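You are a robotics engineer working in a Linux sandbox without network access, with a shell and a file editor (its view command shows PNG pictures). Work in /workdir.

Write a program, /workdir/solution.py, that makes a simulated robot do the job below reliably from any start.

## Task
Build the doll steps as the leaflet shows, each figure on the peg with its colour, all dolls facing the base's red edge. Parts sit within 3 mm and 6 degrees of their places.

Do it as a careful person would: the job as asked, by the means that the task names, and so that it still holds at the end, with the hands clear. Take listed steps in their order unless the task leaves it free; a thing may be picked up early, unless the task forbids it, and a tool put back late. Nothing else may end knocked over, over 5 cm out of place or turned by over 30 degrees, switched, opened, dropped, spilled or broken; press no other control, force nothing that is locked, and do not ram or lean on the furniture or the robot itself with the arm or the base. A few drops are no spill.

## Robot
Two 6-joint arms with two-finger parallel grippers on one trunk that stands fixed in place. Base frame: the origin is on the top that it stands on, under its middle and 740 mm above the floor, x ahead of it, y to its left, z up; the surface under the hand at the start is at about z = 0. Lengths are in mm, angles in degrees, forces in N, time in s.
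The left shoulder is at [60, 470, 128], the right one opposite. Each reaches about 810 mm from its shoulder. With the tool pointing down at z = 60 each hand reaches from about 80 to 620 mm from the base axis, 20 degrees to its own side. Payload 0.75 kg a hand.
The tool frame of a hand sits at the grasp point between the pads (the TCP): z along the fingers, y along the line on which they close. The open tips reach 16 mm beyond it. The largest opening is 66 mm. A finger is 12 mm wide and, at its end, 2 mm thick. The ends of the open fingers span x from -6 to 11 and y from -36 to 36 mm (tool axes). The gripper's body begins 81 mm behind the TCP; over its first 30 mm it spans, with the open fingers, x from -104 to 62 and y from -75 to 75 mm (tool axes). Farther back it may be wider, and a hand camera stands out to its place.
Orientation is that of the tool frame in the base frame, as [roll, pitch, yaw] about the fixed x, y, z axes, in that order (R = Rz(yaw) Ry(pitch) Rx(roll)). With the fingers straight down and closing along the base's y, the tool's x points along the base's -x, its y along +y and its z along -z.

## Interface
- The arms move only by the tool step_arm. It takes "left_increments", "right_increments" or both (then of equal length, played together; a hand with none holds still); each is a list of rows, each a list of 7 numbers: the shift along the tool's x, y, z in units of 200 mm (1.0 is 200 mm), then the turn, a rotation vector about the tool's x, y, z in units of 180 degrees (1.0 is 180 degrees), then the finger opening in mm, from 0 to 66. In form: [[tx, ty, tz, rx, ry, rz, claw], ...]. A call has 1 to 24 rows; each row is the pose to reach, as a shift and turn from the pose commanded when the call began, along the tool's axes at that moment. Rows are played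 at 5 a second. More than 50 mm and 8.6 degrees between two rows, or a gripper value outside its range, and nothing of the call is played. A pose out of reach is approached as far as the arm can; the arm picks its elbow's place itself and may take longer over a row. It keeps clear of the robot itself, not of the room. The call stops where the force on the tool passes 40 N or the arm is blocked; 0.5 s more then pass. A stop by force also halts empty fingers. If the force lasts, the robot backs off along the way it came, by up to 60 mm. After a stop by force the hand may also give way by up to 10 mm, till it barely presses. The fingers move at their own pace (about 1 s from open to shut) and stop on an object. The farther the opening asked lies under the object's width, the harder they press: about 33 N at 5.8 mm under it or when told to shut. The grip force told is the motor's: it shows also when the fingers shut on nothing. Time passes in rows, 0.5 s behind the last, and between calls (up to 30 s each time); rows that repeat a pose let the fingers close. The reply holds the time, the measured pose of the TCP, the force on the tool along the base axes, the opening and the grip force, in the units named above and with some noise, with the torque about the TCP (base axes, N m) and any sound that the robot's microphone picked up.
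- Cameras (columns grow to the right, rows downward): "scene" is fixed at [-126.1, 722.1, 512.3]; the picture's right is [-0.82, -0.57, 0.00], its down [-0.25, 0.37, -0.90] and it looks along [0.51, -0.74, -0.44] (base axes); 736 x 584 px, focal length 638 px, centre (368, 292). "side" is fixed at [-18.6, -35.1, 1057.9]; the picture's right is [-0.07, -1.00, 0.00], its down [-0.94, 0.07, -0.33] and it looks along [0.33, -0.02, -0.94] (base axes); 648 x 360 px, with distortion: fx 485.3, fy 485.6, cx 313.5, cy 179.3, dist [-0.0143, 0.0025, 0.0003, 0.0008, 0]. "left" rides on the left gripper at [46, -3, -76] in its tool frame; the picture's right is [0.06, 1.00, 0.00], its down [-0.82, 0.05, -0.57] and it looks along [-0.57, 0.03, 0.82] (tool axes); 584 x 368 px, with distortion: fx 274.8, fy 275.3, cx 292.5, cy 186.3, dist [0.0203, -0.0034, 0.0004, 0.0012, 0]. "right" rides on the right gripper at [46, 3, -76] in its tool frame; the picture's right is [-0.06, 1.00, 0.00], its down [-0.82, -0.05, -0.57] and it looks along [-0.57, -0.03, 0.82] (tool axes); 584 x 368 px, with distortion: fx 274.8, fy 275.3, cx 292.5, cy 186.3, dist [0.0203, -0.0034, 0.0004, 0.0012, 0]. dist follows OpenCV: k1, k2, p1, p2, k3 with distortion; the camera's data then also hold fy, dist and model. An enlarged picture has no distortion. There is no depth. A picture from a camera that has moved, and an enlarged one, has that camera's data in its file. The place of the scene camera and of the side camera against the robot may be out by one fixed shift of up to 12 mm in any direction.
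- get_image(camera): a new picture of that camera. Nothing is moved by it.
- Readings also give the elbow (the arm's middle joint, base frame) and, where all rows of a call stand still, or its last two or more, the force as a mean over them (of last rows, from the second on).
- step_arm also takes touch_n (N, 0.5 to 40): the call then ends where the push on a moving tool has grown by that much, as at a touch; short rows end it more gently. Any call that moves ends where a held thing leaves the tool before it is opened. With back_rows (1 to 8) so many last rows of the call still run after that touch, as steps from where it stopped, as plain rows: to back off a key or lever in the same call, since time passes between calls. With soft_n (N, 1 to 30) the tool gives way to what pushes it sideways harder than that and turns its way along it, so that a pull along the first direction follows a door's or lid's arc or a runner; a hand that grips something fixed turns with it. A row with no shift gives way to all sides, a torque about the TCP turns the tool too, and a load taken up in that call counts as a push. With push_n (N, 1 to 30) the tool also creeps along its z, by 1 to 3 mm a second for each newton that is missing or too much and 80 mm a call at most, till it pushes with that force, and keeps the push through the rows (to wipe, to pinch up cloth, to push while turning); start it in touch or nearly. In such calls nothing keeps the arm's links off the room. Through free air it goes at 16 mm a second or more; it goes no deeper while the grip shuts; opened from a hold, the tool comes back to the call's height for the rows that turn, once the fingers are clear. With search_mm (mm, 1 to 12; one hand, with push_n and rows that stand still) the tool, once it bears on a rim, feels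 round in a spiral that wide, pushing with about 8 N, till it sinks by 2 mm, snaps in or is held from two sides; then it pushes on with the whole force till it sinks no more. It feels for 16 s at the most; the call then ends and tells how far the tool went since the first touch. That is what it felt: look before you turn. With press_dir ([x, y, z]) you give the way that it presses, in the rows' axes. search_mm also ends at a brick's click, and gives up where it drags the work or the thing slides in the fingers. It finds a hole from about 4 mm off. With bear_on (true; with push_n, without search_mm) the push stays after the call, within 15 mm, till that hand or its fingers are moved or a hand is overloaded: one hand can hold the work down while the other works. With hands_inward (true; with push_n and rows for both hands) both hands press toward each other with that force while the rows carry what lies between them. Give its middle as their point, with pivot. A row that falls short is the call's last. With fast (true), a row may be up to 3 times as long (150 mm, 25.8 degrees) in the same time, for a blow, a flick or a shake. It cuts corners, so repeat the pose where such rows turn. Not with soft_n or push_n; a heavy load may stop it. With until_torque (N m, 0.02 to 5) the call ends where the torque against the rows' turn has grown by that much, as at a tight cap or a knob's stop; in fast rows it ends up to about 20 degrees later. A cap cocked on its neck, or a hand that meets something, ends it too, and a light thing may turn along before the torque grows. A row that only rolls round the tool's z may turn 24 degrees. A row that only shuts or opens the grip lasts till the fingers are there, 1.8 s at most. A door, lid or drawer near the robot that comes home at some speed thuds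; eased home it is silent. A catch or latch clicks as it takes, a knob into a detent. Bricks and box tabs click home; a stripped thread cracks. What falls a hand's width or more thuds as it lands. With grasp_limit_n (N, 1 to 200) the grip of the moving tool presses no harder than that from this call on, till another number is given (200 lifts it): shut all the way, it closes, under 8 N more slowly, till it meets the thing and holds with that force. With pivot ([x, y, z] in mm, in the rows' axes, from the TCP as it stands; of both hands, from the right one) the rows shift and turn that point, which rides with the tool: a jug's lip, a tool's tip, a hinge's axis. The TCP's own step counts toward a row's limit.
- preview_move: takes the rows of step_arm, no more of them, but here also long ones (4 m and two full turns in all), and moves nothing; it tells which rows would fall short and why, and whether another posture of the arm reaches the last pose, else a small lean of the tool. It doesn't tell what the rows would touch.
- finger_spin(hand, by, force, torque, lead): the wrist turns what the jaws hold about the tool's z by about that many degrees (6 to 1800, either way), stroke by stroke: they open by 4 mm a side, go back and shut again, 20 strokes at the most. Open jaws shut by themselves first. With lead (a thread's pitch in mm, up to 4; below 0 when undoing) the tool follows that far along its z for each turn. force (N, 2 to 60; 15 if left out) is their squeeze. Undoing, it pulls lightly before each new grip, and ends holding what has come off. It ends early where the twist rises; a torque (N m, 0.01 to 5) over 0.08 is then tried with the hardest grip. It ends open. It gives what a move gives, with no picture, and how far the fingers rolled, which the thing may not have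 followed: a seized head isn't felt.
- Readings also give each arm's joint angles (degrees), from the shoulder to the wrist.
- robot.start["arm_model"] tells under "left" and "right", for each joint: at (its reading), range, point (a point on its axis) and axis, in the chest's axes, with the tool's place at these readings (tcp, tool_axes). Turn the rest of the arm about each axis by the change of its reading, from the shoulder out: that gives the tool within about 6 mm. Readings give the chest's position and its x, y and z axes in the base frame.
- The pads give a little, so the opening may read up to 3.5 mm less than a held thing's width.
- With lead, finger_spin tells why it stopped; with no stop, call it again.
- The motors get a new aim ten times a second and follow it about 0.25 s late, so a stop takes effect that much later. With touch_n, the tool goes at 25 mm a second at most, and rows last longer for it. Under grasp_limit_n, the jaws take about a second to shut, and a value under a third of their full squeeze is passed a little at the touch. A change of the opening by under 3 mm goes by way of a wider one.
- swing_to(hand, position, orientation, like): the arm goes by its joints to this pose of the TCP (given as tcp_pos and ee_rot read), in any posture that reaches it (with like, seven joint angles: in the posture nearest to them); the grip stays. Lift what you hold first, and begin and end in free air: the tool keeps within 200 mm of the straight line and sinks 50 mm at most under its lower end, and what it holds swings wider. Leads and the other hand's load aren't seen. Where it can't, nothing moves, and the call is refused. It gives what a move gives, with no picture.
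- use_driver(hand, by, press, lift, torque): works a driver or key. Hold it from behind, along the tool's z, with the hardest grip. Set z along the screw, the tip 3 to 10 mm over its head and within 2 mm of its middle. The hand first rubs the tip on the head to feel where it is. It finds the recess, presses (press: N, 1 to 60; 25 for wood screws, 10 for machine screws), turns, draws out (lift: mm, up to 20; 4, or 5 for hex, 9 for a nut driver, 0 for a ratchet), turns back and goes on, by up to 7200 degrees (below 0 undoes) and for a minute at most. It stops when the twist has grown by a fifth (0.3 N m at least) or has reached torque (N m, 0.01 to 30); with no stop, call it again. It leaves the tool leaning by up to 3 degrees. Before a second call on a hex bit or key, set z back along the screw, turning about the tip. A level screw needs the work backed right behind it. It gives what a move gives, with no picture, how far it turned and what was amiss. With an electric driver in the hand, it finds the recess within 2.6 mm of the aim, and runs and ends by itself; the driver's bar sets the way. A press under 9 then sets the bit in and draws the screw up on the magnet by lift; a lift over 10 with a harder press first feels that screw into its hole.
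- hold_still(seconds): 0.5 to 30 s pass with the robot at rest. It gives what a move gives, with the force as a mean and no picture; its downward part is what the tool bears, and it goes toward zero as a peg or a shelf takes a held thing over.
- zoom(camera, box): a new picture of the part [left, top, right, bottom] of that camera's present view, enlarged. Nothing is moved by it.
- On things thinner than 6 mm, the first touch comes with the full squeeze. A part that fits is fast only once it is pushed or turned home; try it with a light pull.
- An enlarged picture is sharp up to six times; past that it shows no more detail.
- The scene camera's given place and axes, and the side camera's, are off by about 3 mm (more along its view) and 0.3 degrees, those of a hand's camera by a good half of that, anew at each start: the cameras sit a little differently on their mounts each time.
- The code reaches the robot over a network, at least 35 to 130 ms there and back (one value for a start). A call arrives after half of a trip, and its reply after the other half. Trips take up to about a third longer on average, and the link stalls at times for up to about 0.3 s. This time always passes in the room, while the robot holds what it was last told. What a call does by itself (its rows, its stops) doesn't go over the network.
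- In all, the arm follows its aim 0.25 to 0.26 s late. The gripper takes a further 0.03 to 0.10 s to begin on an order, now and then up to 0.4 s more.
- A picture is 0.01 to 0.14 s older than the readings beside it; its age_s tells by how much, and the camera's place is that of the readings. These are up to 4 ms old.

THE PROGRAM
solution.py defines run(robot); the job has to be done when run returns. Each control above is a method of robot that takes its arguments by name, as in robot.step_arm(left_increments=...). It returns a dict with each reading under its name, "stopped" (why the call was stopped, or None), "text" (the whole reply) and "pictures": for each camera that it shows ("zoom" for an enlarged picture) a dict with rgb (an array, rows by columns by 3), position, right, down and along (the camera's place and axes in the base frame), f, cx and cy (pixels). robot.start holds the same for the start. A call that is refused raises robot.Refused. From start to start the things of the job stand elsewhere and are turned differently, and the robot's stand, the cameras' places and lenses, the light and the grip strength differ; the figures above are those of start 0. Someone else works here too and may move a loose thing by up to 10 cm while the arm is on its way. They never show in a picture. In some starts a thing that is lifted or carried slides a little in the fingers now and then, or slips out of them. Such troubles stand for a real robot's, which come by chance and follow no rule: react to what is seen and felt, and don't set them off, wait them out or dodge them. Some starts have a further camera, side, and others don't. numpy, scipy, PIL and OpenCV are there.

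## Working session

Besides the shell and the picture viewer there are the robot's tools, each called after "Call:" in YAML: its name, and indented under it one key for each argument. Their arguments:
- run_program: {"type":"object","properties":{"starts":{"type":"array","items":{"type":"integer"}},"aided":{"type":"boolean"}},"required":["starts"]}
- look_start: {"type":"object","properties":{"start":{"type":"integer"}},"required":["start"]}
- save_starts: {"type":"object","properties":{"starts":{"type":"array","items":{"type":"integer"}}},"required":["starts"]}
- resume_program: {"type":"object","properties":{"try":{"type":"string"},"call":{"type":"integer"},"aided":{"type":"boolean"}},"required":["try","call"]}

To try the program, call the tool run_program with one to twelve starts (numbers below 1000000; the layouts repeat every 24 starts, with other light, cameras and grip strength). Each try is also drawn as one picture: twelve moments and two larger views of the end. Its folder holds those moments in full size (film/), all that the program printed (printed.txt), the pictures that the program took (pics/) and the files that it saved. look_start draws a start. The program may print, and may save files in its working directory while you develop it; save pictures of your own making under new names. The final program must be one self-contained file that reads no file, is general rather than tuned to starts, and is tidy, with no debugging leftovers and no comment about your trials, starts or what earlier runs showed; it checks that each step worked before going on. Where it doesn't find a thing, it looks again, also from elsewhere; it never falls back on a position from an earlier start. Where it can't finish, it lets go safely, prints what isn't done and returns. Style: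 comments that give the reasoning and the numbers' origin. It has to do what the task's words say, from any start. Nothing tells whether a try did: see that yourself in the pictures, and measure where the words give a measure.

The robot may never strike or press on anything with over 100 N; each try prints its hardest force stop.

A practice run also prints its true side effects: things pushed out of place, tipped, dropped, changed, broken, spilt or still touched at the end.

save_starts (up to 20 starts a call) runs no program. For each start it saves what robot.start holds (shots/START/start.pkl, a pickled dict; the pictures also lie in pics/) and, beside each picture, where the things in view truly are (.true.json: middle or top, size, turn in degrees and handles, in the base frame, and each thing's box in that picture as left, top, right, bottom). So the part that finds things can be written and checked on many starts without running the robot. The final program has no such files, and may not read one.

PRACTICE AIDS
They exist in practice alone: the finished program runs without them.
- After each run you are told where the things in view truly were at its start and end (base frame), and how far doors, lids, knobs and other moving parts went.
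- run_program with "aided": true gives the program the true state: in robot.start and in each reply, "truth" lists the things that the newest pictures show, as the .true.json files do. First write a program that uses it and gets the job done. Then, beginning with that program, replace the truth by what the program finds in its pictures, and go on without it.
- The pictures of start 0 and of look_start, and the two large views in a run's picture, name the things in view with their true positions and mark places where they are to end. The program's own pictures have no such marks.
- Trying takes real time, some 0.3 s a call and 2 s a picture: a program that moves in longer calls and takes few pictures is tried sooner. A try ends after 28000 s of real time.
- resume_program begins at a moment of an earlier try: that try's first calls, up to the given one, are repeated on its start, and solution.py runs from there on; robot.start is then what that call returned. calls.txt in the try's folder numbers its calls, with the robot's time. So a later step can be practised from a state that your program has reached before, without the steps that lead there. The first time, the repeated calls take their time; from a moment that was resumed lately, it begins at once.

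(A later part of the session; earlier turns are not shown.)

```bash
cd /workdir; cat src/j_search.py src/k_plan.py
```

```text
from i_hands import *

# Hand poses (x, y, z, heading, tilt) whose pictures together show the table as far as the arms reach.
OVERVIEW = {"left": [(250, 310, 300, 15, -15), (370, 130, 270, -45, 0), (260, 50, 300, 30, -15),
                     (310, 460, 300, -120, -15), (290, 520, 300, -105, -15)],
            "right": [(310, -120, 270, 60, 0), (170, -190, 270, 0, -15), (230, -270, 300, 0, -15),
                      (400, -420, 300, 60, -15), (360, -460, 300, 105, -15), (350, -540, 300, 120, -15),
                      (320, -540, 270, 15, -15)]}
# The ways a part can lie: turns about its x and y, and how far each may vary (degrees).
RESTS = {"base": [(0, 0, 0, 0)], "tread": [(0, 0, 0, 0), (0, 0, 6, 4), (180, 0, 6, 4)],
         "side": [(0, 0, 0, 0), (0, 90, 0, 6), (0, -90, 0, 6)], "arch": [(0, 0, 0, 0), (90, 0, 8, 0)],
         "doll": [(0, 0, 0, 0), (98, 0, 0, 0), (80, 0, 12, 0)], "pot": [(0, 0, 0, 0), (104, 0, 0, 0), (80, 0, 12, 0)]}


class Search(Hands):
    """Finding the tray and the parts, at the start and whenever one has gone astray."""

    def __init__(self, robot):
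        super().__init__(robot)
        self.base = Part("base", "base", base_shape())
        self.sides = [Part(name, "side", side_shape()) for name in ("first side", "second side")]
        self.treads = [Part(name, "tread", tread_shape(*colours)) for name, colours in TREADS.items()]
        self.arch = Part("arch", "arch", arch_shape())
        # In the order of searching: the colours that nothing else has come first.
        self.figures = {paint: Part("pot", "pot", pot_shape()) if paint == GREY else
                        Part(name + " doll", "doll", doll_shape(paint)) for name, paint in FIGURES.items()}
        self.racked = [*self.sides, *self.treads, self.arch]

    def still(self, view):
        """Frees a view from its hand, so that it stays true when the arm moves on."""
        view.hand = Body("past hand", None, view.hand.T)
        return view

    def overview(self, calibrated=True):
        views = []
        for arm in self.arms:
            self.park(self.other(arm))
            for x, y, z, heading, tilt in OVERVIEW[arm.name]:
                for higher in (0, 50):
                    try:
                        self.travel(arm, down((x, y, z + higher), heading, tilt), OPEN)
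                    except NoWay:
                        continue
                    view = self.eyes.snap(arm)
                    if calibrated:
                        self.measure([view])
                    views.append(self.still(view))
                    break
        return views

    def balance(self, arm, views):
        """Sets a camera's colours by the grey felt: the commonest tint near neutral."""
        rgb = np.vstack([cv2.blur(v.rgb, (5, 5))[::3, ::3][v.free[::3, ::3]] for v in views])
        rgb = rgb[np.all((rgb > 25) & (rgb < 235), 1)]
        tint, mode = np.log(rgb[:, ::2] / rgb[:, 1:2]), np.zeros(2)
        for radius in (0.3, 0.2, 0.15, 0.1, 0.1):
            near = np.linalg.norm(tint - mode, axis=1) < radius
            mode = np.median(tint[near], 0)
        # The pale wall and the leaflet share that tint; the felt is the darker third.
        gain = (110 / np.percentile(rgb[near, 1], 33) / np.exp([mode[0], 0, mode[1]])).astype(np.float32)
        self.eyes.gain[arm] *= gain
        for view in views:
            view.rgb *= gain
            view.gain = view.gain * gain; TRACE

    def find_tray(self, views):
        """The three coloured treads in their rack give the tray away; its edges then fix the arms."""
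        treads = Shape()
        for name, (paint, _) in TREADS.items():
            treads.box(paint, (-124, 124), (-26, 26), (0, TREAD_TOP), shift(*RACKS[name]))
        treads.done()
        ground = Ground([Body("rack", slab_shape((0, 800), (-700, 700), treads.lo[2]), np.eye(4))])
        guesses = [best_pose(treads, RESTS["base"], [Evidence(v, [self.room], True)], ground) for v in views]
        order = np.argsort([-score for _, score, _ in guesses])
        self.tray.local = guesses[order[0]][0]
        self.things = [self.tray, *self.racked]
        for part in self.racked:
            part.local, part.parent = shift(*RACKS[part.name]), self.tray
        # The first round teaches the filter; the others place each view with all that it has learnt.
        left = [views[k] for k in order]
        for last in (False, False, True):
            for view in views if last else list(left):
                view.hand.local = self.eyes.predict(view, self.eyes.state)
                result = self.eyes.locate([view], {}, self.things, self.things, learn=not last)
                TRACE("fit", [view], result)
                if not last and result.found > 0.5:
                    left.remove(view)
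        if len(left) > len(views) / 2:
            raise Trouble("the tray was not found")

    def find_leaflet(self, views):
        """The leaflet leans somewhere along the tray's back edge, where it is in the hands' way."""
        leaflet, tries = Body("leaflet", leaflet_shape(), np.eye(4), self.tray), []
        for x in range(-300, 301, 40):
            leaflet.local = shift(x, 212, 0) @ pose(rot_x(-35 * DEG))
            doubt = leaflet.doubt(self.tray.T @ shift(x, 212, 0), (20, 6, 0), (5, 0, 3))
            tries.append((fit(views, {leaflet: doubt}, [leaflet], [leaflet, *self.things]).score, leaflet.local))
        TRACE("leaflet", np.array([t[0] for t in tries]).round())
        leaflet.local = max(tries, key=lambda t: t[0])[1]
        self.things.append(leaflet)

    def ground(self):
        """What a part can rest on; nothing stays on top of the arch or of a figure."""
        return Ground([self.room] + [b for b in self.things
                                     if not (isinstance(b, Part) and (b.figure or b is self.arch))])

    def find(self, parts, views, near=None):
        """Searches the views for parts whose places are unknown, and adds those found to the things."""
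        ground = self.ground()
        evidence = [Evidence(v, [self.room, *self.things], not parts[0].figure) for v in views]
        for part in parts:
            T, score, shown = best_pose(part.shape, RESTS[part.kind], evidence, ground, near)
            TRACE("found", part.name, apply(T, part.shape.centre), np.arccos(T[2, 2].clip(-1, 1)) / DEG, score, shown)
            if score > 0.2 and score > 0.3 * shown:
                part.put(T, self.tray)
                part.seated, part.yaw_doubt = False, np.pi * (part.kind == "doll")
                self.things.append(part)
                for e in evidence:
                    e.explain(part)
                if not part.figure:
                    lean = 3.0 * (part.kind != "base")
                    for mm in (10, 3):
                        result = fit(views, {part: part.level_doubt(mm, 3, 2 * lean, lean)}, [part], self.things)
                    TRACE("fit", views[:3], result)

    def take_stock(self):
        """Finds everything. Till then, the hands keep above 150 mm, the height of the racked parts."""
        self.fog = [Body("fog", slab_shape((150, 700), (-660, 660), 150), np.eye(4))]
        views = self.overview(calibrated=False)
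        self.fog = []
        for arm in self.arms:
            self.balance(arm, [v for v in views if v.arm is arm])
        self.find_tray(views)
        self.find_leaflet(views)
        result = fit(views, {p: p.level_doubt(1.5, 0.7) for p in self.racked}, self.racked, self.things)
        TRACE("fit", views[:1], result)
        astray = [p for p in self.racked if not result.shows(p, 0.45)]
        self.things = [b for b in self.things if b not in astray]
        for part in [self.base, *astray]:
            self.find([part], views)
        self.find(list(self.figures.values()), views)

    def look(self, points, distances, prefer=None, ignore=()):
        """Brings a camera to bear on the points: the right one, unless they lie far to the left."""
        for arm in self.arms if points[:, 1].mean() > 130 else self.arms[::-1]:
            for _ in range(2):
                try:
                    return arm, self.face(arm, points, distances, (0, 15, 30, 45), prefer, ignore)
                except NoWay:
                    self.park(self.other(arm))
        raise NoWay("no place to look from")

    def seek(self, part):
        """Finds a part anew: round its last place, from two sides, and failing that everywhere."""
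        views, headings = [], []
        if part in self.things:
            riders = [b for b in self.things if b.rides_on(part)]
            self.things = [b for b in self.things if b not in riders]
            # A part is moved by 100 mm at the most; one that falls may roll about as far.
            place = np.r_[part.middle[:2], self.ground().under(part.middle[:2]) + 20]
            top = place[2] + part.shape.hi[2]
            self.fog = [Body("fog", Shape().disc(WOOD, *place[:2], 0, top, 100 + part.shape.radius).done(), np.eye(4))]
            ring = place + [(r * np.cos(a), r * np.sin(a), 0) for r in (20, 80) for a in np.arange(6) * 60 * DEG]
            try:
                for _ in range(2):
                    arm, heading = self.look(ring, (230, 290, 350), lambda h: sum(1.5 * np.cos(h - k) for k in headings))
                    headings.append(heading)
                    views.append(self.eyes.snap(arm))
                    self.measure(views[-1:])
                    self.still(views[-1])
            except NoWay:
                print(f"There are few places from which to look for the {part.name}.")
            finally:
                self.fog = []
            if views:
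                self.find([part], views, (place, 140))
            self.things += [b for b in riders if b is not part]
        if part not in self.things:
            self.find([part], views + self.overview())
        if part not in self.things:
            raise Trouble(f"the {part.name} is not to be seen")

    def inspect(self, part):
        """A close look at a part, from the front if it is a doll whose heading is known."""
        front = yaw_of(part.T) + np.pi / 2
        known = part.kind == "doll" and part.upright and part.yaw_doubt < 45 * DEG
        arm, _ = self.look(part.corners(-3), (140, 180, 230) if part.figure else (260, 320),
                           (lambda h: abs(wrap(h - front))) if known else None, [part])
        self.confirm([self.eyes.snap(arm)], part)
        if part.figure:
            self.read_face(arm, part)
from j_search import *


def grasps(part):
    """The ways to hold a part as it now lies. Widths are those that the shut fingers read."""
    if part.figure and part.upright:
        # A doll is taken by its head, the pot by its belly; at 25 degrees the camera sees the face.
        for turn, tilt in product(range(-180, 180, 15), (25, 33, 17, 42, 8)):
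            if part.kind == "doll":
                yield Grasp(abs(turn) / 60 + abs(tilt - 25) / 10, down((0, 0, HEAD_Z), 90 + turn, tilt), 19, 37)
            else:
                yield Grasp(abs(tilt - 25) / 10, down((0, 0, 23), 90, tilt), 32, 48, turn * DEG)
    elif part.figure:
        # From above, with the fingertips. Fingers that point to its foot can stand it up.
        height, width = (31, 21) if part.kind == "doll" else (19, 32)
        spin = np.arctan2(-part.T[2, 0], part.T[2, 1]) + np.pi
        for aside, tilt, roll, short, extra in product(
                (0, -15, 15), (52, 44, 62, 90, 115, 130), (0, np.pi), (6, 9, 12), (18, 11)):
            T = down((0, 0, height), 90, tilt) @ flat(0, 0, -short, roll)
            yield Grasp(abs(aside) / 10 + abs(tilt - 52) / 20 + roll / 3 + short / 6 - extra / 10, T, width,
                        width + extra + 2, spin + aside * DEG)
    elif part.kind == "tread":
        # Across its middle. Rolled a little, the palm keeps off the arch in the next rack.
        for x, heading, tilt, roll in product((0, -25, 25), (0, 180), (20, 28, 12, 38), (0, -5, 5, -7, 7)):
            T = down((x, 0, 11 + 0.4 * abs(roll)), heading, tilt) @ pose(rot_x(roll * DEG))
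            yield Grasp(abs(x) / 25 + heading / 180 + abs(tilt - 20) / 10 + abs(roll) / 10, T, 51, OPEN)
    elif part.upright:
        # Flat between the pads, over the centre of mass.
        (y, z), across, width = ((15, 55), 90, 8) if part.kind == "side" else ((0, 94), 0, 7)
        for along, flip, tilt in product((0, 15), (0, 180), (22, 30, 12, 40)):
            T = down((0, y + along, z + 2 * along * (part.kind == "side")), across + flip, tilt)
            if part.kind == "side" or not along:
                yield Grasp(along / 15 + flip / 180 + abs(tilt - 22) / 10, T, width, width + 17)
    else:
        # A fallen side is taken across its highest step, and the fallen arch across a leg.
        side = part.kind == "side"
        heading = np.arctan2(-part.T[2, 1], -part.T[2, 0]) / DEG
        for point, tilt, roll, short in product([(0, 54, 92)] if side else [(-110, 0, 34), (110, 0, 34)],
                                                (55, 45, 65), (0, np.pi), (10, 12, 14)):
            T = down(point, 90 * round(heading / 90), tilt) @ flat(0, 0, -short, roll)
            yield Grasp(abs(tilt - 55) / 20 + roll / 3 + short / 6, T, *((53, OPEN) if side else (17, 36)))


class Planner(Search):
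    """Choosing a grasp and the place to go with it."""

    # Half the base's diagonal, 158 mm, fits between the racks only round this point of the tray.
    HUB = shift(0, -15, TRAY_TOP)

    def site(self):
        """Where the steps are built. Turned by 30 degrees, their front looks at the right shoulder, and
        the left arm lays the treads along their length. Both arms reach best on the robot's middle line."""
        x, y, z = (self.tray.T @ self.HUB)[:3, 3]
        return self.base.T if self.base.seated else flat(x, y - np.clip(y, -12, 12), z, -30 * DEG)

    def base_path(self):
        """The base's way to its site in steps of 12 mm or 5 degrees: to the hub, round, and on."""
        hub, site = (self.tray.T @ self.HUB)[:3, 3], self.site()
        yaw = yaw_of(self.base.T)
        turn = wrap(yaw_of(site) - yaw)
        stops = [np.r_[self.base.T[:2, 3], hub[2], yaw], np.r_[site[:3, 3], yaw + turn]]
        if abs(turn) > 12 * DEG:
            stops[1:1] = [np.r_[hub, yaw], np.r_[hub, yaw + turn]]
        path = stops[:1]
        for a, b in zip(stops, stops[1:]):
            path += list(np.linspace(a, b, int(np.linalg.norm((b - a) / [12, 12, 12, 5 * DEG]) + 1.8))[1:])
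        return [flat(*p) for p in path]

    def in_the_way(self, points, spare=0):
        """Whether figures at these points would be swept by the base, or not stand in front of the steps."""
        points = np.c_[points[:, :2], np.full(len(points), TRAY_TOP + 10)]
        swept = np.min([self.base.shape.distance(apply(inv(T), points)) for T in self.base_path()], 0)
        return (swept < 45 + spare) | (apply(inv(self.site()), points)[:, 1] > -135 - spare)

    def spots(self, figure):
        """Up to twelve free and level places for a figure, the best first, each with its cost."""
        xy = np.array(list(product(range(130, 541, 15), range(-520, 0, 15))), float)
        ring = 22 * np.array([(np.cos(a), np.sin(a)) for a in np.arange(16) * np.pi / 8])
        heights = Ground([self.room, self.tray]).under(xy[:, None] + np.vstack([ring, ring / 2, [0, 0]]))
        z = np.where(heights[:, 0] > TRAY_TOP / 2, TRAY_TOP, 0)
        column = np.stack([np.c_[xy, z + height, np.full(len(z), 30)] for height in (15, 50)], 1)
        free = self.room_for(column, (self.room, self.tray, figure)).min(1) + 30
        # At 330 mm from its shoulder, the right hand can come from nearly all sides.
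        cost = abs(np.linalg.norm(xy - self.right.shoulder[:2], axis=1) - 330) / 70 + (70 - free) / 12
        good = (abs(heights - z[:, None]).max(1) < 1.5) & (free > 34) & ~self.in_the_way(xy, 15)
        chosen = []
        for i in np.flatnonzero(good)[np.argsort(cost[good])]:
            if len(chosen) < 12 and all(np.linalg.norm(xy[i] - p[:2]) > 50 for _, p in chosen):
                chosen.append((cost[i], np.r_[xy[i], z[i]]))
        return chosen

    def fits(self, arm, part, T, width, ignore=()):
        """The hand's clearance when it brings the part to, or takes it from, the tool pose T."""
        return self.reach(arm, [T, T @ BACK, shift(0, 0, 38) @ T], width, [part, *ignore])

    def stopovers(self, part):
        """Where a part can be put down on the way to its joint, as groups of poses, the best first."""
        if not part.figure:
            rack = self.tray.T @ shift(*RACKS[part.name])
            return [[rack]] if part.parent is not self.tray or gap(rack, part.T)[0] > 10 else []
        handy, upright, lying = [], [], []
        for cost, p in self.spots(part):
            away = np.arctan2(*(p - self.right.shoulder)[1::-1])
            for turn in range(-180, 180, 30):
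                T = flat(*p, away + (turn - 90) * DEG)
                # Handy: the right hand can take it from the front, as it has to for the peg.
                front = down((0, 0, HEAD_Z if part.kind == "doll" else 23), 90, 25)
                ready = self.fits(self.right, part, T @ front, 50) > (8 if part.kind == "doll" else 2)
                (handy if ready else upright).append((cost + abs(turn) / 90, T))
                # One that cannot be stood up from here is laid with its head toward the right arm.
                if not part.upright and abs(turn) <= 60:
                    R = rot_z(away + np.pi + turn * DEG - np.arctan2(part.T[1, 2], part.T[0, 2])) @ part.T[:3, :3]
                    lowest = np.min((part.shape.points - part.shape.centre) @ R[2])
                    lying.append((cost + abs(turn) / 90, pose(R, p - [0, 0, lowest] - R @ part.shape.centre)))
        return [[T for _, T in sorted(group, key=lambda c: c[0])] for group in (handy, upright, lying)]

    def can_seat(self, arm, part, hold, width, seat):
        """A doll has to show its face to the camera, and a figure is held near the upright."""
        if part.figure and (arm is not self.right or hold[2, 2] > -np.cos(44 * DEG) or hold[1, 1] > np.sin(50 * DEG)
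                            or hold[1, 1] < -np.sin(50 * DEG) or hold[0, 1] > 0):
            return False
        return self.fits(arm, part, seat @ hold, width + 12) > 0.5

    def options(self, part, ignore=()):
        """The grasps that an arm can reach now, the best first."""
        found = []
        for grasp, arm in product(grasps(part), self.arms):
            room = self.fits(arm, part, part.T @ flat(0, 0, 0, grasp.spin) @ grasp.T, grasp.opening, ignore)
            if room > 0.3:
                usual = self.left if part.kind in ("tread", "arch") else self.right
                found.append((grasp.cost + max(6 - room, 0) / 3 + 2 * (arm is not usual), arm, grasp))
        return [(arm, grasp) for _, arm, grasp in sorted(found, key=lambda o: o[0])]

    def plans(self, part, seat, ignore=()):
        """Each arm and grasp with which the part can go on: straight to the seat, else to a stopover."""
        options = self.options(part, ignore)
        if seat is not None:
            yield from (o for o in options if self.can_seat(o[0], part, o[1].T, o[1].width, seat))
        for group in self.stopovers(part) if options else ():
            for arm, grasp in options[:60]:
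                spin = flat(0, 0, 0, grasp.spin)
                if any(self.fits(arm, part, (T if T[2, 2] > 0.99 else T @ spin) @ grasp.T, grasp.width + 12) > 1.5
                       for T in group):
                    yield arm, grasp

    def base_stroke(self):
        """The arm, the grasp on a groove's outer wall, and the poses of the longest drag along the path."""
        path, best = self.base_path(), (1, None)
        for arm, x, y, heading, tilt in product(self.arms[::-1], (-122.5, 122.5), (0, -30, 30, -60, 60), (-90, 90), (25, 10)):
            T, steps = down((x, y, BASE_TOP + 9), heading, tilt), 0
            while steps < len(path) and self.reach(
                    arm, [path[max(steps - 1, 0)] @ T, path[steps] @ T, path[steps] @ T @ BACK], 15, [self.base]) > 2:
                steps += 1
            if steps > best[0]:
                best = (steps, (arm, Grasp(0, T, 11, 15), path[:steps]))
            if steps == len(path):
                break
        if best[1] is None:
            raise NoWay("no hand reaches the base")
        return best[1]
```

```bash
cd /workdir; cat src/l_job.py; cat tools/build.py tools/dev.py
```

```text
from k_plan import *


class Job(Planner):
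    """The leaflet's steps, each checked, and what to do when one fails."""

    def __init__(self, robot):
        super().__init__(robot)
        self.robot, self.pending = robot, set()
        # For each part in the leaflet's order: what carries it, and its place on that.
        self.places = {side: (self.base, shift(x, 0, GROOVE_FLOOR)) for side, x in zip(self.sides, (-SIDE_X, SIDE_X))}
        for tread, y, top in zip(self.treads, STEP_YS, STEP_TOPS):
            self.places[tread] = (self.base, shift(0, y, top))
        self.places[self.arch] = (self.treads[-1], shift(0, ARCH_Y, TREAD_TOP))
        for tread in self.treads[::-1]:
            for paint, x in reversed(TREADS[tread.name][1].items()):
                self.places[self.figures[paint]] = (tread, shift(x, PEG_Y, TREAD_TOP))

    def seat(self, part):
        carrier, place = self.places[part]
        # A tread goes by the pegs of the two sides, which have some play in their grooves.
        return (between(*(s.T for s in self.sides), 0.5) if part.kind == "tread" else carrier.T) @ place

    def check(self, part):
        """Notes and tells whether the part, as last measured, is home: to 2 mm and 3.5 degrees."""
        off = inv(self.seat(part)) @ part.T
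        marks = JOINTS[part.kind].marks
        turned = part.kind != "pot" and abs(yaw_of(off)) + max(part.yaw_doubt - 2 * DEG, 0) > 3.5 * DEG
        TRACE("check", part.name, six(off) / spread(1, 1), part.yaw_doubt / DEG)
        part.seated = np.linalg.norm(apply(off, marks) - marks, axis=1).max() < 2 and off[2, 2] > 0.997 and not turned
        if part.seated:
            part.put(part.T, self.places[part][0])
        return part.seated

    def mount(self, arm, seat, carrier):
        """Puts the held part into a joint, lets go, and measures where it has come to rest."""
        part = arm.held
        self.insert(arm, seat)
        self.release(arm, carrier)
        part.put(seat() @ flat(0, 0, 0, yaw_of(inv(seat()) @ part.T) * part.figure), carrier)
        self.confirm([self.eyes.snap(a) for a in self.arms], part, part.doubt(part.T, 2, 0 if part.figure else 2))
        if part.kind == "doll":
            part.yaw_doubt += 2 * DEG
            self.read_face(arm, part)

    def put_aside(self, arm):
        """Takes the held part to the best stopover that the hand can serve as it really holds it."""
        part = arm.held
        hold = inv(part.local)
        groups = self.stopovers(part)
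        if part.figure:
            groups.append([part.taken_from])
        for T in (T for group in groups for T in group):
            if self.fits(arm, part, T @ hold, arm.held_width + 12) > 0.3 or T is part.taken_from:
                try:
                    TRACE("aside", part.name, T[:3, 3], yaw_of(T) / DEG, T[2, 2])
                    if part.figure:
                        return self.set_down(arm, T)
                    return self.mount(arm, lambda: self.tray.T @ shift(*RACKS[part.name]), self.tray)
                except NoWay:
                    if arm.held is None:
                        raise
        raise NoWay(f"no place to put the {part.name} down")

    def take(self, part, seat):
        """Picks the part up by the best plan that the arm can travel to; tells which arm has it."""
        near = [f for f in self.figures.values() if f is not part and f in self.things and not f.seated
                and part.shape.distance(apply(inv(part.T), [f.middle]))[0] < 85]
        # If figures hem the part in, they are moved first; if they are stuck too, they may be brushed.
        for ignore in ((), near):
            for tries, (arm, grasp) in zip(range(4), self.plans(part, seat, ignore)):
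                part.spin(grasp.spin)
                TRACE("take", part.name, arm.name, six(grasp.T) / spread(1, 1), grasp.cost)
                try:
                    part.taken_from = part.T
                    self.pick(arm, part, grasp)
                    self.lift(arm)
                    return arm
                except NoWay as why:
                    TRACE("noway", why)
                    if arm.held:
                        return arm
                    part.spin(-grasp.spin)
            for figure in sorted(near, key=lambda f: np.linalg.norm(f.middle - part.middle)):
                if not ignore and figure not in self.pending and self.options(part, [figure]):
                    self.persist(figure, self.move_aside)
                    return None
        raise NoWay(f"no hand reaches the {part.name}")

    def examine(self, part):
        """Before a figure is taken, its pose has to be known well enough to choose the grasp."""
        if part.figure and not part.upright:
            self.seek(part)
        if part.figure and (part.yaw_doubt > 12 * DEG or not part.upright):
            self.inspect(part)

    def move_aside(self, figure):
        self.examine(figure)
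        arm = self.take(figure, None)
        if arm:
            self.put_aside(arm)
        return arm is not None

    def clear(self, figure):
        """Tells whether the figure is out of the way; if not, it is carried toward the right arm."""
        if not self.in_the_way(figure.middle[None])[0]:
            return True
        self.move_aside(figure)
        return False

    def clear_figures(self):
        """The nearest first, as they may bar the way to the others; then those that could not be had."""
        figures = sorted(self.figures.values(), key=lambda f: np.linalg.norm(f.middle - self.right.shoulder))
        for figure in [f for f in figures if not self.persist(f, self.clear)]:
            if figure in self.things and self.options(figure):
                self.persist(figure, self.clear)

    def set_base(self, base):
        """One stroke of sliding the base over the felt, if it is not at its site yet."""
        self.inspect(base)
        mm, degrees = gap(base.T, self.site())
        TRACE("base", base.T[:3, 3], yaw_of(base.T) / DEG)
        base.seated = mm < 8 and degrees < 4
        if base.seated:
            return True
        arm, grasp, path = self.base_stroke()
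        TRACE("stroke", arm.name, len(path), len(self.base_path()), six(grasp.T) / spread(1, 1))
        self.pick(arm, base, grasp)
        for k in range(1, len(path), 4):
            self.line(arm, *(T @ inv(base.local) for T in path[k:k + 4]), step=20)
            self.confirm([self.eyes.snap(arm)], base)
        self.release(arm, self.tray)
        base.put(flat(*base.T[:2, 3], TRAY_TOP, yaw_of(base.T)), self.tray)
        return False

    def assemble(self, part):
        """One carry of a part toward its place, if it is not there yet."""
        self.examine(part)
        if self.check(part):
            return True
        arm = self.take(part, self.seat(part))
        if arm is None:
            return False
        if part.kind == "pot":
            part.spin(np.arctan2(*-inv(part.local)[:2, 1][::-1]))
        if part.yaw_doubt < 4 * DEG and self.can_seat(arm, part, inv(part.local), arm.held_width, self.seat(part)):
            self.mount(arm, lambda: self.seat(part), self.places[part][0])
            return self.check(part)
        self.put_aside(arm)
        return False

    def let_go(self, arm):
        """Frees a hand after a mishap. What it still holds is put aside, or else lowered where it is."""
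        part = arm.held
        arm.take(self.robot.hold_still(seconds=1))
        if part and abs(arm.width - arm.held_width) < 5 and part is not self.base:
            try:
                self.line(arm, shift(0, 0, 20) @ arm.hand.T, step=6)
                return self.put_aside(arm)
            except Trouble as trouble:
                print(f"While putting it aside: {trouble}.")
        if arm.held:
            self.things.remove(part)
            rest = self.ground().rest(part.shape, part.T[None, :3, :3], part.middle[None, :2])[0]
            self.things.append(part)
            if abs(arm.width - arm.held_width) < 5:
                with suppress(Trouble):
                    self.line(arm, shift(0, 0, min(rest[2] - part.T[2, 3], 0)) @ arm.hand.T, step=5)
            part.put(part.T, self.tray)
            arm.held = None
        arm.play([arm.aim], max(arm.grip, arm.width + 12))
        if self.room_for(arm.balls(arm.q, arm.width)).min() < 25:
            with suppress(NoWay):
                self.line(arm, arm.hand.T @ shift(0, 0, -20), arm.hand.T @ BACK, step=10)

    def persist(self, part, step):
        """Repeats step(part) till it reports success. After a mishap the part is looked for anew."""
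        self.pending.add(part)
        astray, mishaps, blocked = part not in self.things, 0, 0
        for _ in range(12):
            try:
                if astray:
                    self.seek(part)
                    if part.kind != "doll":
                        self.inspect(part)
                    astray = False
                if step(part):
                    self.pending.remove(part)
                    return True
            except Trouble as trouble:
                print(f"Trying again, as {trouble}.")
                TRACE("TROUBLE", part.name, trouble)
                astray, mishaps = True, mishaps + 1
                for arm in self.arms:
                    with suppress(Trouble):
                        self.let_go(arm)
                # What was out of reach twice will be so a third time.
                blocked += isinstance(trouble, NoWay)
                if mishaps == 5 or blocked == 2:
                    break
        self.pending.remove(part)
        return False

    def review(self, part):
        self.inspect(part)
        return self.check(part) or self.assemble(part)

    def build(self):
        for arm in self.arms:
            arm.sync()
        self.take_stock()
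        self.clear_figures()
        if not self.persist(self.base, self.set_base):
            return
        for part in self.places:
            # With the sides out of their rack, the figures that stood behind them can be reached.
            if part is self.treads[0]:
                self.clear_figures()
            # Figures stand each for itself; all else carries what follows.
            if not self.persist(part, self.assemble) and part.kind in ("side", "tread"):
                return
        # A later move may have brushed a figure, so each is looked at once more.
        for figure in self.figures.values():
            self.persist(figure, self.review)


def run(robot):
    job = Job(robot)
    TRACE("job", job)
    try:
        job.build()
    except Trouble as trouble:
        print(f"Giving up, as {trouble}.")
    for arm in job.arms:
        with suppress(Trouble):
            if arm.held:
                job.let_go(arm)
            job.park(arm)
    missing = [part.name for part in job.places if not part.seated]
    print("Not in place: " + ", ".join(missing) + "." if missing else "The doll steps are built.")
"build.py [dev]: joins src/*.py into solution.py"
import sys,glob,re,ast
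dev='dev' in sys.argv
DOC=open('/workdir/src/_doc.txt').read()
out=[]
for f in sorted(glob.glob('/workdir/src/[a-z]_*.py')):
    s=open(f).read()
    s=re.sub(r'^from [a-z]_\w+ import \*\n','',s,flags=re.M)
    if not dev:
        drop=set()
        for n in ast.walk(ast.parse(s)):
            if isinstance(n,ast.Expr) and 'TRACE' in (getattr(n.value,'id',None),getattr(getattr(n.value,'func',None),'id',None)):
                drop|=set(range(n.lineno-1,n.end_lineno))
        s=''.join(l for i,l in enumerate(s.splitlines(True)) if i not in drop and not l.startswith('import sys; TRACE'))
    out.append(s.strip('\n')+'\n')
s='\n\n'.join(out)
if dev: s="import sys\nsys.path[:0]=['/workdir/tools','/workdir/src']\nimport dev\n"+s
else:
    s=DOC+s
    assert 'TRACE' not in s
compile(s,'solution.py','exec')
open('/workdir/solution.py','w').write(s)
print(len(s.splitlines()),'lines; long:',sum(len(l)>120 for l in s.splitlines()))
"development hooks: trace log and annotated pictures"
from util import *
import builtins
T0=time.time();N=[0];W=[None];KEEP=[]
def fmt(a):
    if isinstance(a,np.ndarray): return np.array2string(a,precision=2,suppress_small=True,max_line_width=200)
    if isinstance(a,float): return '%.2f'%a
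    return str(a)
def trace(tag,*a):
    if tag=='job': W[0]=a[0];return
    if tag=='play':
        with open('plays.pkl','ab') as f: pickle.dump((a[0].name,np.array(a[1]),a[0].q,a[0].force,a[0].way,a[0].held is not None),f)
        return
    if tag=='fit':
        views,r=a;N[0]+=1;os.makedirs('fits',exist_ok=True)
        ims=[overlay(v,list(r.seen),1,3,[b for b in W[0].things if b not in r.seen]) for v in views]
        cv2.imwrite('fits/%04d.jpg'%N[0],np.vstack(ims),[1,90])
        with open('keep.pkl','ab') as f: pickle.dump((N[0],[(v.arm.name,cv2.imencode('.png',np.clip(v.rgb/v.gain,0,255).round().astype('uint8'))[1],v.gain,v.f,v.c,v.camera,cv2.imencode('.png',v.free.astype('uint8'))[1],v.hand.T,v.arm.width) for v in views],{b.name:b.T for b in W[0].things},[x.held.name for x in W[0].arms if x.held]),f)
        a=['#%d'%N[0],''.join(v.arm.name[0] for v in views),'%.2f'%r.found]+['%s:%d/%.2f'%(b.name.replace(' ','_'),r.seen[b],r.support[b]) for b in r.seen if r.seen[b]>5]
    with open('trace.txt','a') as f: f.write('%4d %s %s\n'%(time.time()-T0,tag,' '.join(fmt(x) for x in a)))
```

```bash
cd /workdir; ls runs | tail -8; ls runs/015_start5 | head -20; cat tools/tr.py tools/sub.py tools/show.py; for s in 0 5 14 18; do echo == $s; tail -n 2 runs/015_start$s/calls.txt | cut -c1-200; grep -c . runs/015_start$s/calls.txt; grep -E " (take|TROUBLE|check) " runs/015_start$s/trace.txt | cut -c1-70 | head -3; done
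```

```text
014_start14
014_start22
014_start38
014_start46
015_start0
015_start14
015_start18
015_start5
calls.txt
film
film.png
fits
keep.pkl
pics
plays.pkl
printed.txt
solution.py
trace.txt
"tr.py run from to [skip tags]: a compact trace"
import sys,re
r=sys.argv[1];r=r.replace('_','_start') if 'start' not in r else r
a,b=int(sys.argv[2]),int(sys.argv[3]);skip=set(sys.argv[4:])
only=[s[1:] for s in skip if s[0]=='+']
for l in open(f'/workdir/runs/{r}/trace.txt'):
    w=l.split()
    if not w[0].isdigit(): continue
    if a<=int(w[0])<=b and (w[1] in only if only else w[1] not in skip):
        l=re.sub(r'np\.float64\((.{1,4})[^)]*\)',r'\1',l);l=re.sub(r'\[ +','[',l);l=re.sub(r' +',' ',l)
        l=l.replace('_tread','T').replace('_doll','D').replace('first_side','S1').replace('second_side','S2').replace('/0.','/.')
        print(l.strip()[:200])
def sub(p,a,b,n=1):
    p='/workdir/'+(p if '/' in p else 'src/'+p);s=open(p).read();assert a in s,(p,a);open(p,'w').write(s.replace(a,b,n))
def cut(p,a,b,new):
    "replace from the text a up to (not including) the text b"
    p='/workdir/'+(p if '/' in p else 'src/'+p);s=open(p).read();i=s.index(a);j=s.index(b,i) if b else len(s);open(p,'w').write(s[:i]+new+s[j:])
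"show.py cols scale run:n,n,n ..."
import sys;sys.path.insert(0,'/workdir/tools')
from util import *
ims=[];lab=[];sc=float(sys.argv[2])
for a in sys.argv[3:]:
    r,ns=a.split(':');r=r.replace('_','_start') if 'start' not in r else r
    for n in ns.split(','):
        I=cv2.imread(f'/workdir/runs/{r}/fits/{int(n):04d}.jpg')
        for k in range(0,len(I),372): ims.append(cv2.resize(I[k:k+372],None,fx=sc,fy=sc,interpolation=cv2.INTER_AREA));lab.append(r.replace('start','')+' #'+n)
sheet(ims,int(sys.argv[1]),labels=lab)
== 0
207 309.4 s step_arm
208 314.2 s step_arm
208
 113 take yellow doll right [   0.      0.     50.   -113.44  113.44  
 155 take orange doll right [   0.      0.     50.   -167.19   22.01  
 202 TROUBLE base the base is not where it was
== 5
1427 2014.0 s step_arm
1428 2017.4 s step_arm
1428
 106 take purple doll right [  0.     0.    50.    20.25 153.82  -4.49
 233 check first side [ 303.78 -101.64  -12.      0.      0.    -58.46
 233 take first side right [   0.     15.     55.   -115.23  115.23   
== 14
3124 3901.2 s step_arm
3125 3904.5 s step_arm
3125
 109 take purple doll right [   0.      0.     50.   -163.95   43.93  
 116 TROUBLE purple doll the purple doll is not where it was
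 140 take purple doll right [   0.      0.     50.   -154.32   63.92  
== 18
1746 2434.6 s step_arm
1747 2438.0 s step_arm
1747
 111 take purple doll right [   0.      0.     50.   -113.44  113.44  
 151 take blue doll right [   0.      0.     50.   -113.44  113.44   2
 240 TROUBLE pot the pot is not where it was
```

```bash
cd /workdir; grep -E " (take|TROUBLE|base|stroke|aside) " runs/015_start5/trace.txt | cut -c1-90; cat runs/015_start5/printed.txt | tail -30; sed -n 200,230p runs/015_start5/calls.txt | cut -c1-220
```

```text
  64 found base [200.23 -20.46  28.  ] 0.00 3.15 3.04
 106 take purple doll right [  0.     0.    50.    20.25 153.82  -4.49] 1.75
 125 aside purple doll [ 265. -220.   18.] -39.35 1.00
 148 base [202.29 -21.92  18.  ] 175.45
 148 stroke left 42 42 [-122.5     0.     29.   -113.44  113.44   25.15]
 233 base [312.17  -2.16  18.  ] -31.93
 233 take first side right [   0.     15.     55.   -115.23  115.23   22.4 ] 0.00
 315 take second side right [   0.     15.     55.   -115.23  115.23   22.4 ] 0.00
 358 take green tread left [  0.     0.    13.    -1.23 159.86   6.98] 0.50
 441 take yellow tread left [  0.   0.  11.   0. 160.   0.] 0.00
 502 take red tread left [  0.   0.  11.   0. 160.   0.] 0.00
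 567 take arch left [  0.   0.  94.   0. 158.   0.] 0.00
 639 take black doll right [   0.      0.     50.   -113.44  113.44   25.15] 0.00
 707 take pot right [   0.      0.     23.   -113.44  113.44   25.15] 0.00
 773 take red doll right [   0.      0.     50.   -128.81   98.84   28.56] 0.25
 874 TROUBLE orange doll the orange doll is not where it was
 899 take orange doll right [   0.      0.     50.   -113.44  113.44   25.15] 0.00
 953 TROUBLE orange doll the orange doll is not where it was
 974 aside orange doll [ 340. -295.   18.] -57.99 1.00
1006 take orange doll right [   0.      0.     50.   -113.44  113.44   25.15] 0.00
1075 TROUBLE orange doll the orange doll is not where it was
1101 aside orange doll [ 340. -295.   18.] -57.99 1.00
1143 take orange doll right [   0.      0.     50.   -113.44  113.44   25.15] 0.00
1213 TROUBLE orange doll the orange doll is not where it was
1255 aside orange doll [ 340. -295.   18.] -57.99 1.00
1303 take orange doll right [   0.      0.     50.   -113.44  113.44   25.15] 0.00
1407 TROUBLE orange doll the orange doll is not where it was
1434 aside orange doll [ 340. -295.   18.] -57.99 1.00
1460 TROUBLE green doll the green doll is not where it was
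1486 TROUBLE green doll the green doll is not where it was
1515 TROUBLE green doll the green doll is not where it was
1545 TROUBLE green doll the green doll is not where it was
1575 TROUBLE green doll the green doll is not where it was
1594 take purple doll right [   0.      0.     50.   -113.44  113.44   25.15] 0.00
1688 take white doll right [   0.      0.     50.   -113.44  113.44   25.15] 0.00
1779 take pink doll right [   0.      0.     50.   -113.44  113.44   25.15] 0.00
1883 TROUBLE pink doll the pink doll is not where it was
1911 take pink doll right [   0.      0.     50.   -113.44  113.44   25.15] 0.00
2003 TROUBLE pink doll the pink doll is not where it was
2090 TROUBLE pink doll the pink doll is not to be seen
2159 TROUBLE pink doll the pink doll is not to be seen
2227 TROUBLE pink doll the pink doll is not to be seen
2238 take blue doll right [   0.      0.     50.   -113.44  113.44   25.15] 0.00
2273 TROUBLE blue doll the right arm fell short of its goal
2280 aside blue doll [ 235. -190.   18.] -32.01 1.00
2316 take blue doll right [   0.      0.     50.   -113.44  113.44   25.15] 0.00
2412 take yellow doll right [   0.      0.     50.   -113.44  113.44   25.15] 0.00
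2587 TROUBLE pink doll the pink doll is not to be seen
2651 TROUBLE pink doll the pink doll is not to be seen
2717 TROUBLE pink doll the pink doll is not to be seen
2781 TROUBLE pink doll the pink doll is not to be seen
2842 TROUBLE pink doll the pink doll is not to be seen
2853 take orange doll right [   0.      0.     50.   -113.44  113.44   25.15] 0.00
2903 TROUBLE orange doll the orange doll is not where it was
2924 aside orange doll [ 235. -190.   18.] -32.01 1.00
2967 take orange doll right [   0.      0.     50.   -113.44  113.44   25.15] 0.00
3071 TROUBLE green doll the green doll is not where it was
3092 TROUBLE green doll the green doll is not where it was
3118 take green doll right [   0.      0.     50.   -113.44  113.44   25.15] 0.00
3133 TROUBLE green doll the green doll is not where it was
3160 take green doll right [   0.      0.     50.   -113.44  113.44   25.15] 0.00
3175 TROUBLE green doll the green doll is not where it was
3202 TROUBLE green doll the green doll is not where it was
Trying again, as the orange doll is not where it was.
Trying again, as the orange doll is not where it was.
Trying again, as the orange doll is not where it was.
Trying again, as the orange doll is not where it was.
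Trying again, as the orange doll is not where it was.
Trying again, as the green doll is not where it was.
Trying again, as the green doll is not where it was.
Trying again, as the green doll is not where it was.
Trying again, as the green doll is not where it was.
Trying again, as the green doll is not where it was.
Trying again, as the pink doll is not where it was.
Trying again, as the pink doll is not where it was.
Trying again, as the pink doll is not to be seen.
Trying again, as the pink doll is not to be seen.
Trying again, as the pink doll is not to be seen.
Trying again, as the right arm fell short of its goal.
Trying again, as the pink doll is not to be seen.
Trying again, as the pink doll is not to be seen.
Trying again, as the pink doll is not to be seen.
Trying again, as the pink doll is not to be seen.
Trying again, as the pink doll is not to be seen.
Trying again, as the orange doll is not where it was.
Trying again, as the green doll is not where it was.
Trying again, as the green doll is not where it was.
Trying again, as the green doll is not where it was.
Trying again, as the green doll is not where it was.
Trying again, as the green doll is not where it was.
Not in place: green doll, pink doll.
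200 284.9 s step_arm
201 285.0 s zoom
202 285.1 s zoom
203 286.7 s step_arm
204 287.5 s step_arm
205 288.3 s step_arm
206 289.1 s step_arm
207 289.9 s step_arm
208 290.6 s step_arm
209 290.8 s zoom
210 290.9 s zoom
211 292.4 s step_arm
212 293.2 s step_arm
213 294.0 s step_arm
214 294.8 s step_arm
215 295.6 s step_arm
216 296.4 s step_arm
217 297.2 s step_arm
218 297.3 s zoom
219 297.4 s zoom
220 298.9 s step_arm
221 299.7 s step_arm
222 300.5 s step_arm
223 301.3 s step_arm
224 302.1 s step_arm
225 303.5 s step_arm
226 305.1 s step_arm
227 305.2 s zoom
228 305.3 s zoom
229 307.0 s step_arm
230 309.0 s step_arm
```

```bash
cd /workdir; cat tools/mt1.py; echo ------; cat tools/mt0.py; echo -----; cat tools/fb4.py; echo -----; cat tools/fb.py; ls -la /tmp/*.pkl
```

```text
from util import *
from scipy.optimize import least_squares
from scipy.ndimage import distance_transform_edt as edt, map_coordinates
D=pickle.load(open('/tmp/stacks.pkl','rb'));K=list(D);F={}
for k,(S,f,cx,cy,M,w) in D.items():
    g=np.max(S,(0,3)).astype('uint8');t,_=cv2.threshold(np.minimum(g[90:220,150:430],150),0,255,cv2.THRESH_OTSU)
    lit=g>t;F[k]=gaussian_filter(edt(lit)-edt(~lit),1)
def pts(g,w):
    xa,xb,xi,yo=g;C=np.array([(yo,22,-48),(xa,2,16),(xa,0,16),(xb,0,16),(xi,0,-55)])
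    P=np.vstack([np.linspace(a,b,100)[i] for a,b,i in((C[1],C[0],slice(2,32,3)),(C[2],C[3],slice(10,91,9)),(C[3],C[4],slice(2,42,4)))])+[0,w/2,0]
    return np.vstack([P,P*[1,-1,1]])
def res(k,g,t):
    S,f,cx,cy,M,w=D[k];X=apply(inv(shift(*t)@M),pts(g,w));u=f*X[:,:2]/X[:,2:]+[cx-.5,cy-.5]
    return map_coordinates(F[k],u.T[::-1],order=1)
r=least_squares(lambda x:np.concatenate([np.r_[res(k,x[:4],x[4+3*i:7+3*i]),.1*x[4+3*i:7+3*i]] for i,k in enumerate(K)]),np.r_[9,-3.5,-14,22,np.zeros(3*len(K))],loss='soft_l1',diff_step=None,x_scale=1.0,jac='3-point')
print(r.x[:4]);T=r.x[4:].reshape(-1,3);print(T.mean(0),T.std(0))
for i,k in enumerate(K): print(k,T[i],np.std(res(k,r.x[:4],T[i])).round(2),abs(res(k,r.x[:4],T[i])).max().round(1))
def sh(x): T=x[4:].reshape(-1,3);return T-T.mean(0)
r=least_squares(lambda x:np.concatenate([res(k,x[:4],sh(x)[i]) for i,k in enumerate(K)]),np.r_[8.3,-1.4,-13.7,28,(T-T.mean(0)).ravel()],loss='soft_l1',x_scale=1.0,jac='3-point')
g=r.x[:4];print('zero mean',g,sh(r.x).std(0))
for i,k in enumerate(K):
    s=least_squares(lambda t:res(k,g,t),np.zeros(3),loss='soft_l1');print(k,sh(r.x)[i],s.x,np.std(s.fun).round(2))
------
"stacks of the survey pictures for each start and camera"
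from util import *
D={}
for d in sorted(glob.glob('/workdir/runs/011_start*')):
    log=pickle.load(open(d+'/log.pkl','rb'))[:12];st=pickle.load(open(d+'/start.pkl','rb'))
    for h in('left','right'):
        L=[s for s in log if s['hand']==h];p=L[0]['p']
        D[d[-2:],h]=([cv2.imdecode(s['p']['rgb'],1) if np.asarray(s['p']['rgb']).ndim<3 else s['p']['rgb'] for s in L],p['f'],p['cx'],p['cy'],inv(read_pose(st,h))@camera_pose(st['pictures'][h]),L[0]['width'])
pickle.dump(D,open('/tmp/stacks.pkl','wb'))
ims=[];lab=[]
for k,(S,f,cx,cy,M,w) in D.items():
    I=np.max(S,0);print(k,len(S),round(f,1),round(cx,1),round(cy,1),M[:3,3],w)
    I=cv2.resize(bgr(I)[80:200,150:430],None,fx=2.5,fy=2.5,interpolation=cv2.INTER_CUBIC)
    for s in(-1,1):
        for x,y,z in((11,33,16),(-6,33,16),(11,35,16)):
            X=apply(inv(M),(x,s*y,z));u=(f*X[:2]/X[2]+[cx,cy]-[150,80])*2.5
            cv2.circle(I,tuple(np.rint(u).astype(int).tolist()),2,(255,255,0),-1)
    ims.append(I);lab.append(k)
sheet(ims[:6],2,labels=lab)
-----
from fb import *
rng=np.random.default_rng(1);P=[];N=[];E=[];bad=[];badn=[]
def go(V,p,scene,held,wide):
    d=p.doubt(p.T@shift(0,0,50),(1.5,1.5,1),(1.5,1.5,0)) if held else p.level_doubt(2.5,0)
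    r=fit(V,{p:d*(3 if wide else 1)},[p],scene)
    if wide: r=fit(V,{p:d},[p],scene)
    return r
for tag,s,V,p,scene,held in cases(2,int(sys.argv[1])):
    T0=p.T;r=go(V,p,scene,held,False);T1=p.T
    p.local=shift(*rng.normal(0,1.5,2),0)@T1;r=go(V,p,scene,held,False)
    e=np.linalg.norm((p.T-T1)[:3,3]);P.append((r.support[p],r.seen[p],e,np.linalg.norm((T0-T1)[:3,3])))
    if r.support[p]<.45 or r.seen[p]<20 or e>1: bad.append('%s %s %d/%.2f e%.1f'%(tag,p.name[:6],r.seen[p],r.support[p],e))
    if not held:
        for k in range(5):
            a=rng.uniform(0,7);p.local=shift(50*np.cos(a),50*np.sin(a),0)@T1
            if sum(len(visible_edges(v,p,scene,6)[0]) for v in V)>25: break
        else: continue
        r=go(V,p,[b for b in scene],held,True)
        if np.linalg.norm((p.T-T1)[:3,3])>10 and r.seen[p]>=15:
            N.append(r.support[p])
            if N[-1]>.33: badn.append('%s %s %d/%.2f'%(tag,p.name[:6],r.seen[p],r.support[p]))
P=np.array(P);print('pos',len(P),np.percentile(P[:,0],[0,1,3,10,50]),'seen',np.percentile(P[:,1],[0,1,3,10,50]),'err',np.percentile(P[:,2],[50,90,97,100]))
print('neg',len(N),np.percentile(N,[50,90,97,99,100]));print(' | '.join(bad[:22]));print('NEG',' | '.join(badn[:12]))
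-----
from util import *
from i_hands import Part
SH={}
def body(k,T):
    if k not in SH: SH[k]=shape_of(k)
    b=Part(k,'doll' if 'doll' in k else 'pot' if k=='pot' else k.split()[-1],SH[k]);b.local=T;return b
def views_of(vs):
    V=[]
    for name,png,gain,f,c,cam,free,hand,width in vs:
        v=View(dict(rgb=cv2.imdecode(png,1)*gain,f=f,cx=c[0]+.5,cy=c[1]+.5),Body(name,None,hand),inv(hand)@cam);v.free=cv2.imdecode(free,0)>0;v.name=name;v.width=width;V.append(v)
    return V
def cases(step=1,first=0,f='/tmp/figs.pkl'):
    for i,(run,n,(nm,s),vs,T,held) in enumerate(records(f)):
        if i%step!=first: continue
        B={k:body(k,t) for k,t in T.items()}
        yield run[4:].replace('start','')+':%d'%n,s,views_of(vs),B[nm],list(B.values()),nm in held
-rw-r--r-- 1 agent agent 218971881 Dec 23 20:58 /tmp/figs.pkl
-rw-r--r-- 1 agent agent 117235468 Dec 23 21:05 /tmp/large.pkl
-rw-r--r-- 1 agent agent    727690 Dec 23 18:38 /tmp/paints.pkl
-rw-r--r-- 1 agent agent  62575996 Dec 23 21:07 /tmp/stacks.pkl
-rw-r--r-- 1 agent agent  24930585 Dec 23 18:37 /tmp/sv24.pkl
-rw-r--r-- 1 agent agent  24936956 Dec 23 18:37 /tmp/sv26.pkl
-rw-r--r-- 1 agent agent  24957588 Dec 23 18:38 /tmp/sv29.pkl
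-rw-r--r-- 1 agent agent  24928694 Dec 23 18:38 /tmp/sv31.pkl
-rw-r--r-- 1 agent agent  24910490 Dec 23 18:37 /tmp/sv32.pkl
-rw-r--r-- 1 agent agent  24939654 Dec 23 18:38 /tmp/sv37.pkl
-rw-r--r-- 1 agent agent  24930106 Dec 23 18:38 /tmp/sv38.pkl
-rw-r--r-- 1 agent agent  24937514 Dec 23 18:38 /tmp/sv45.pkl
```

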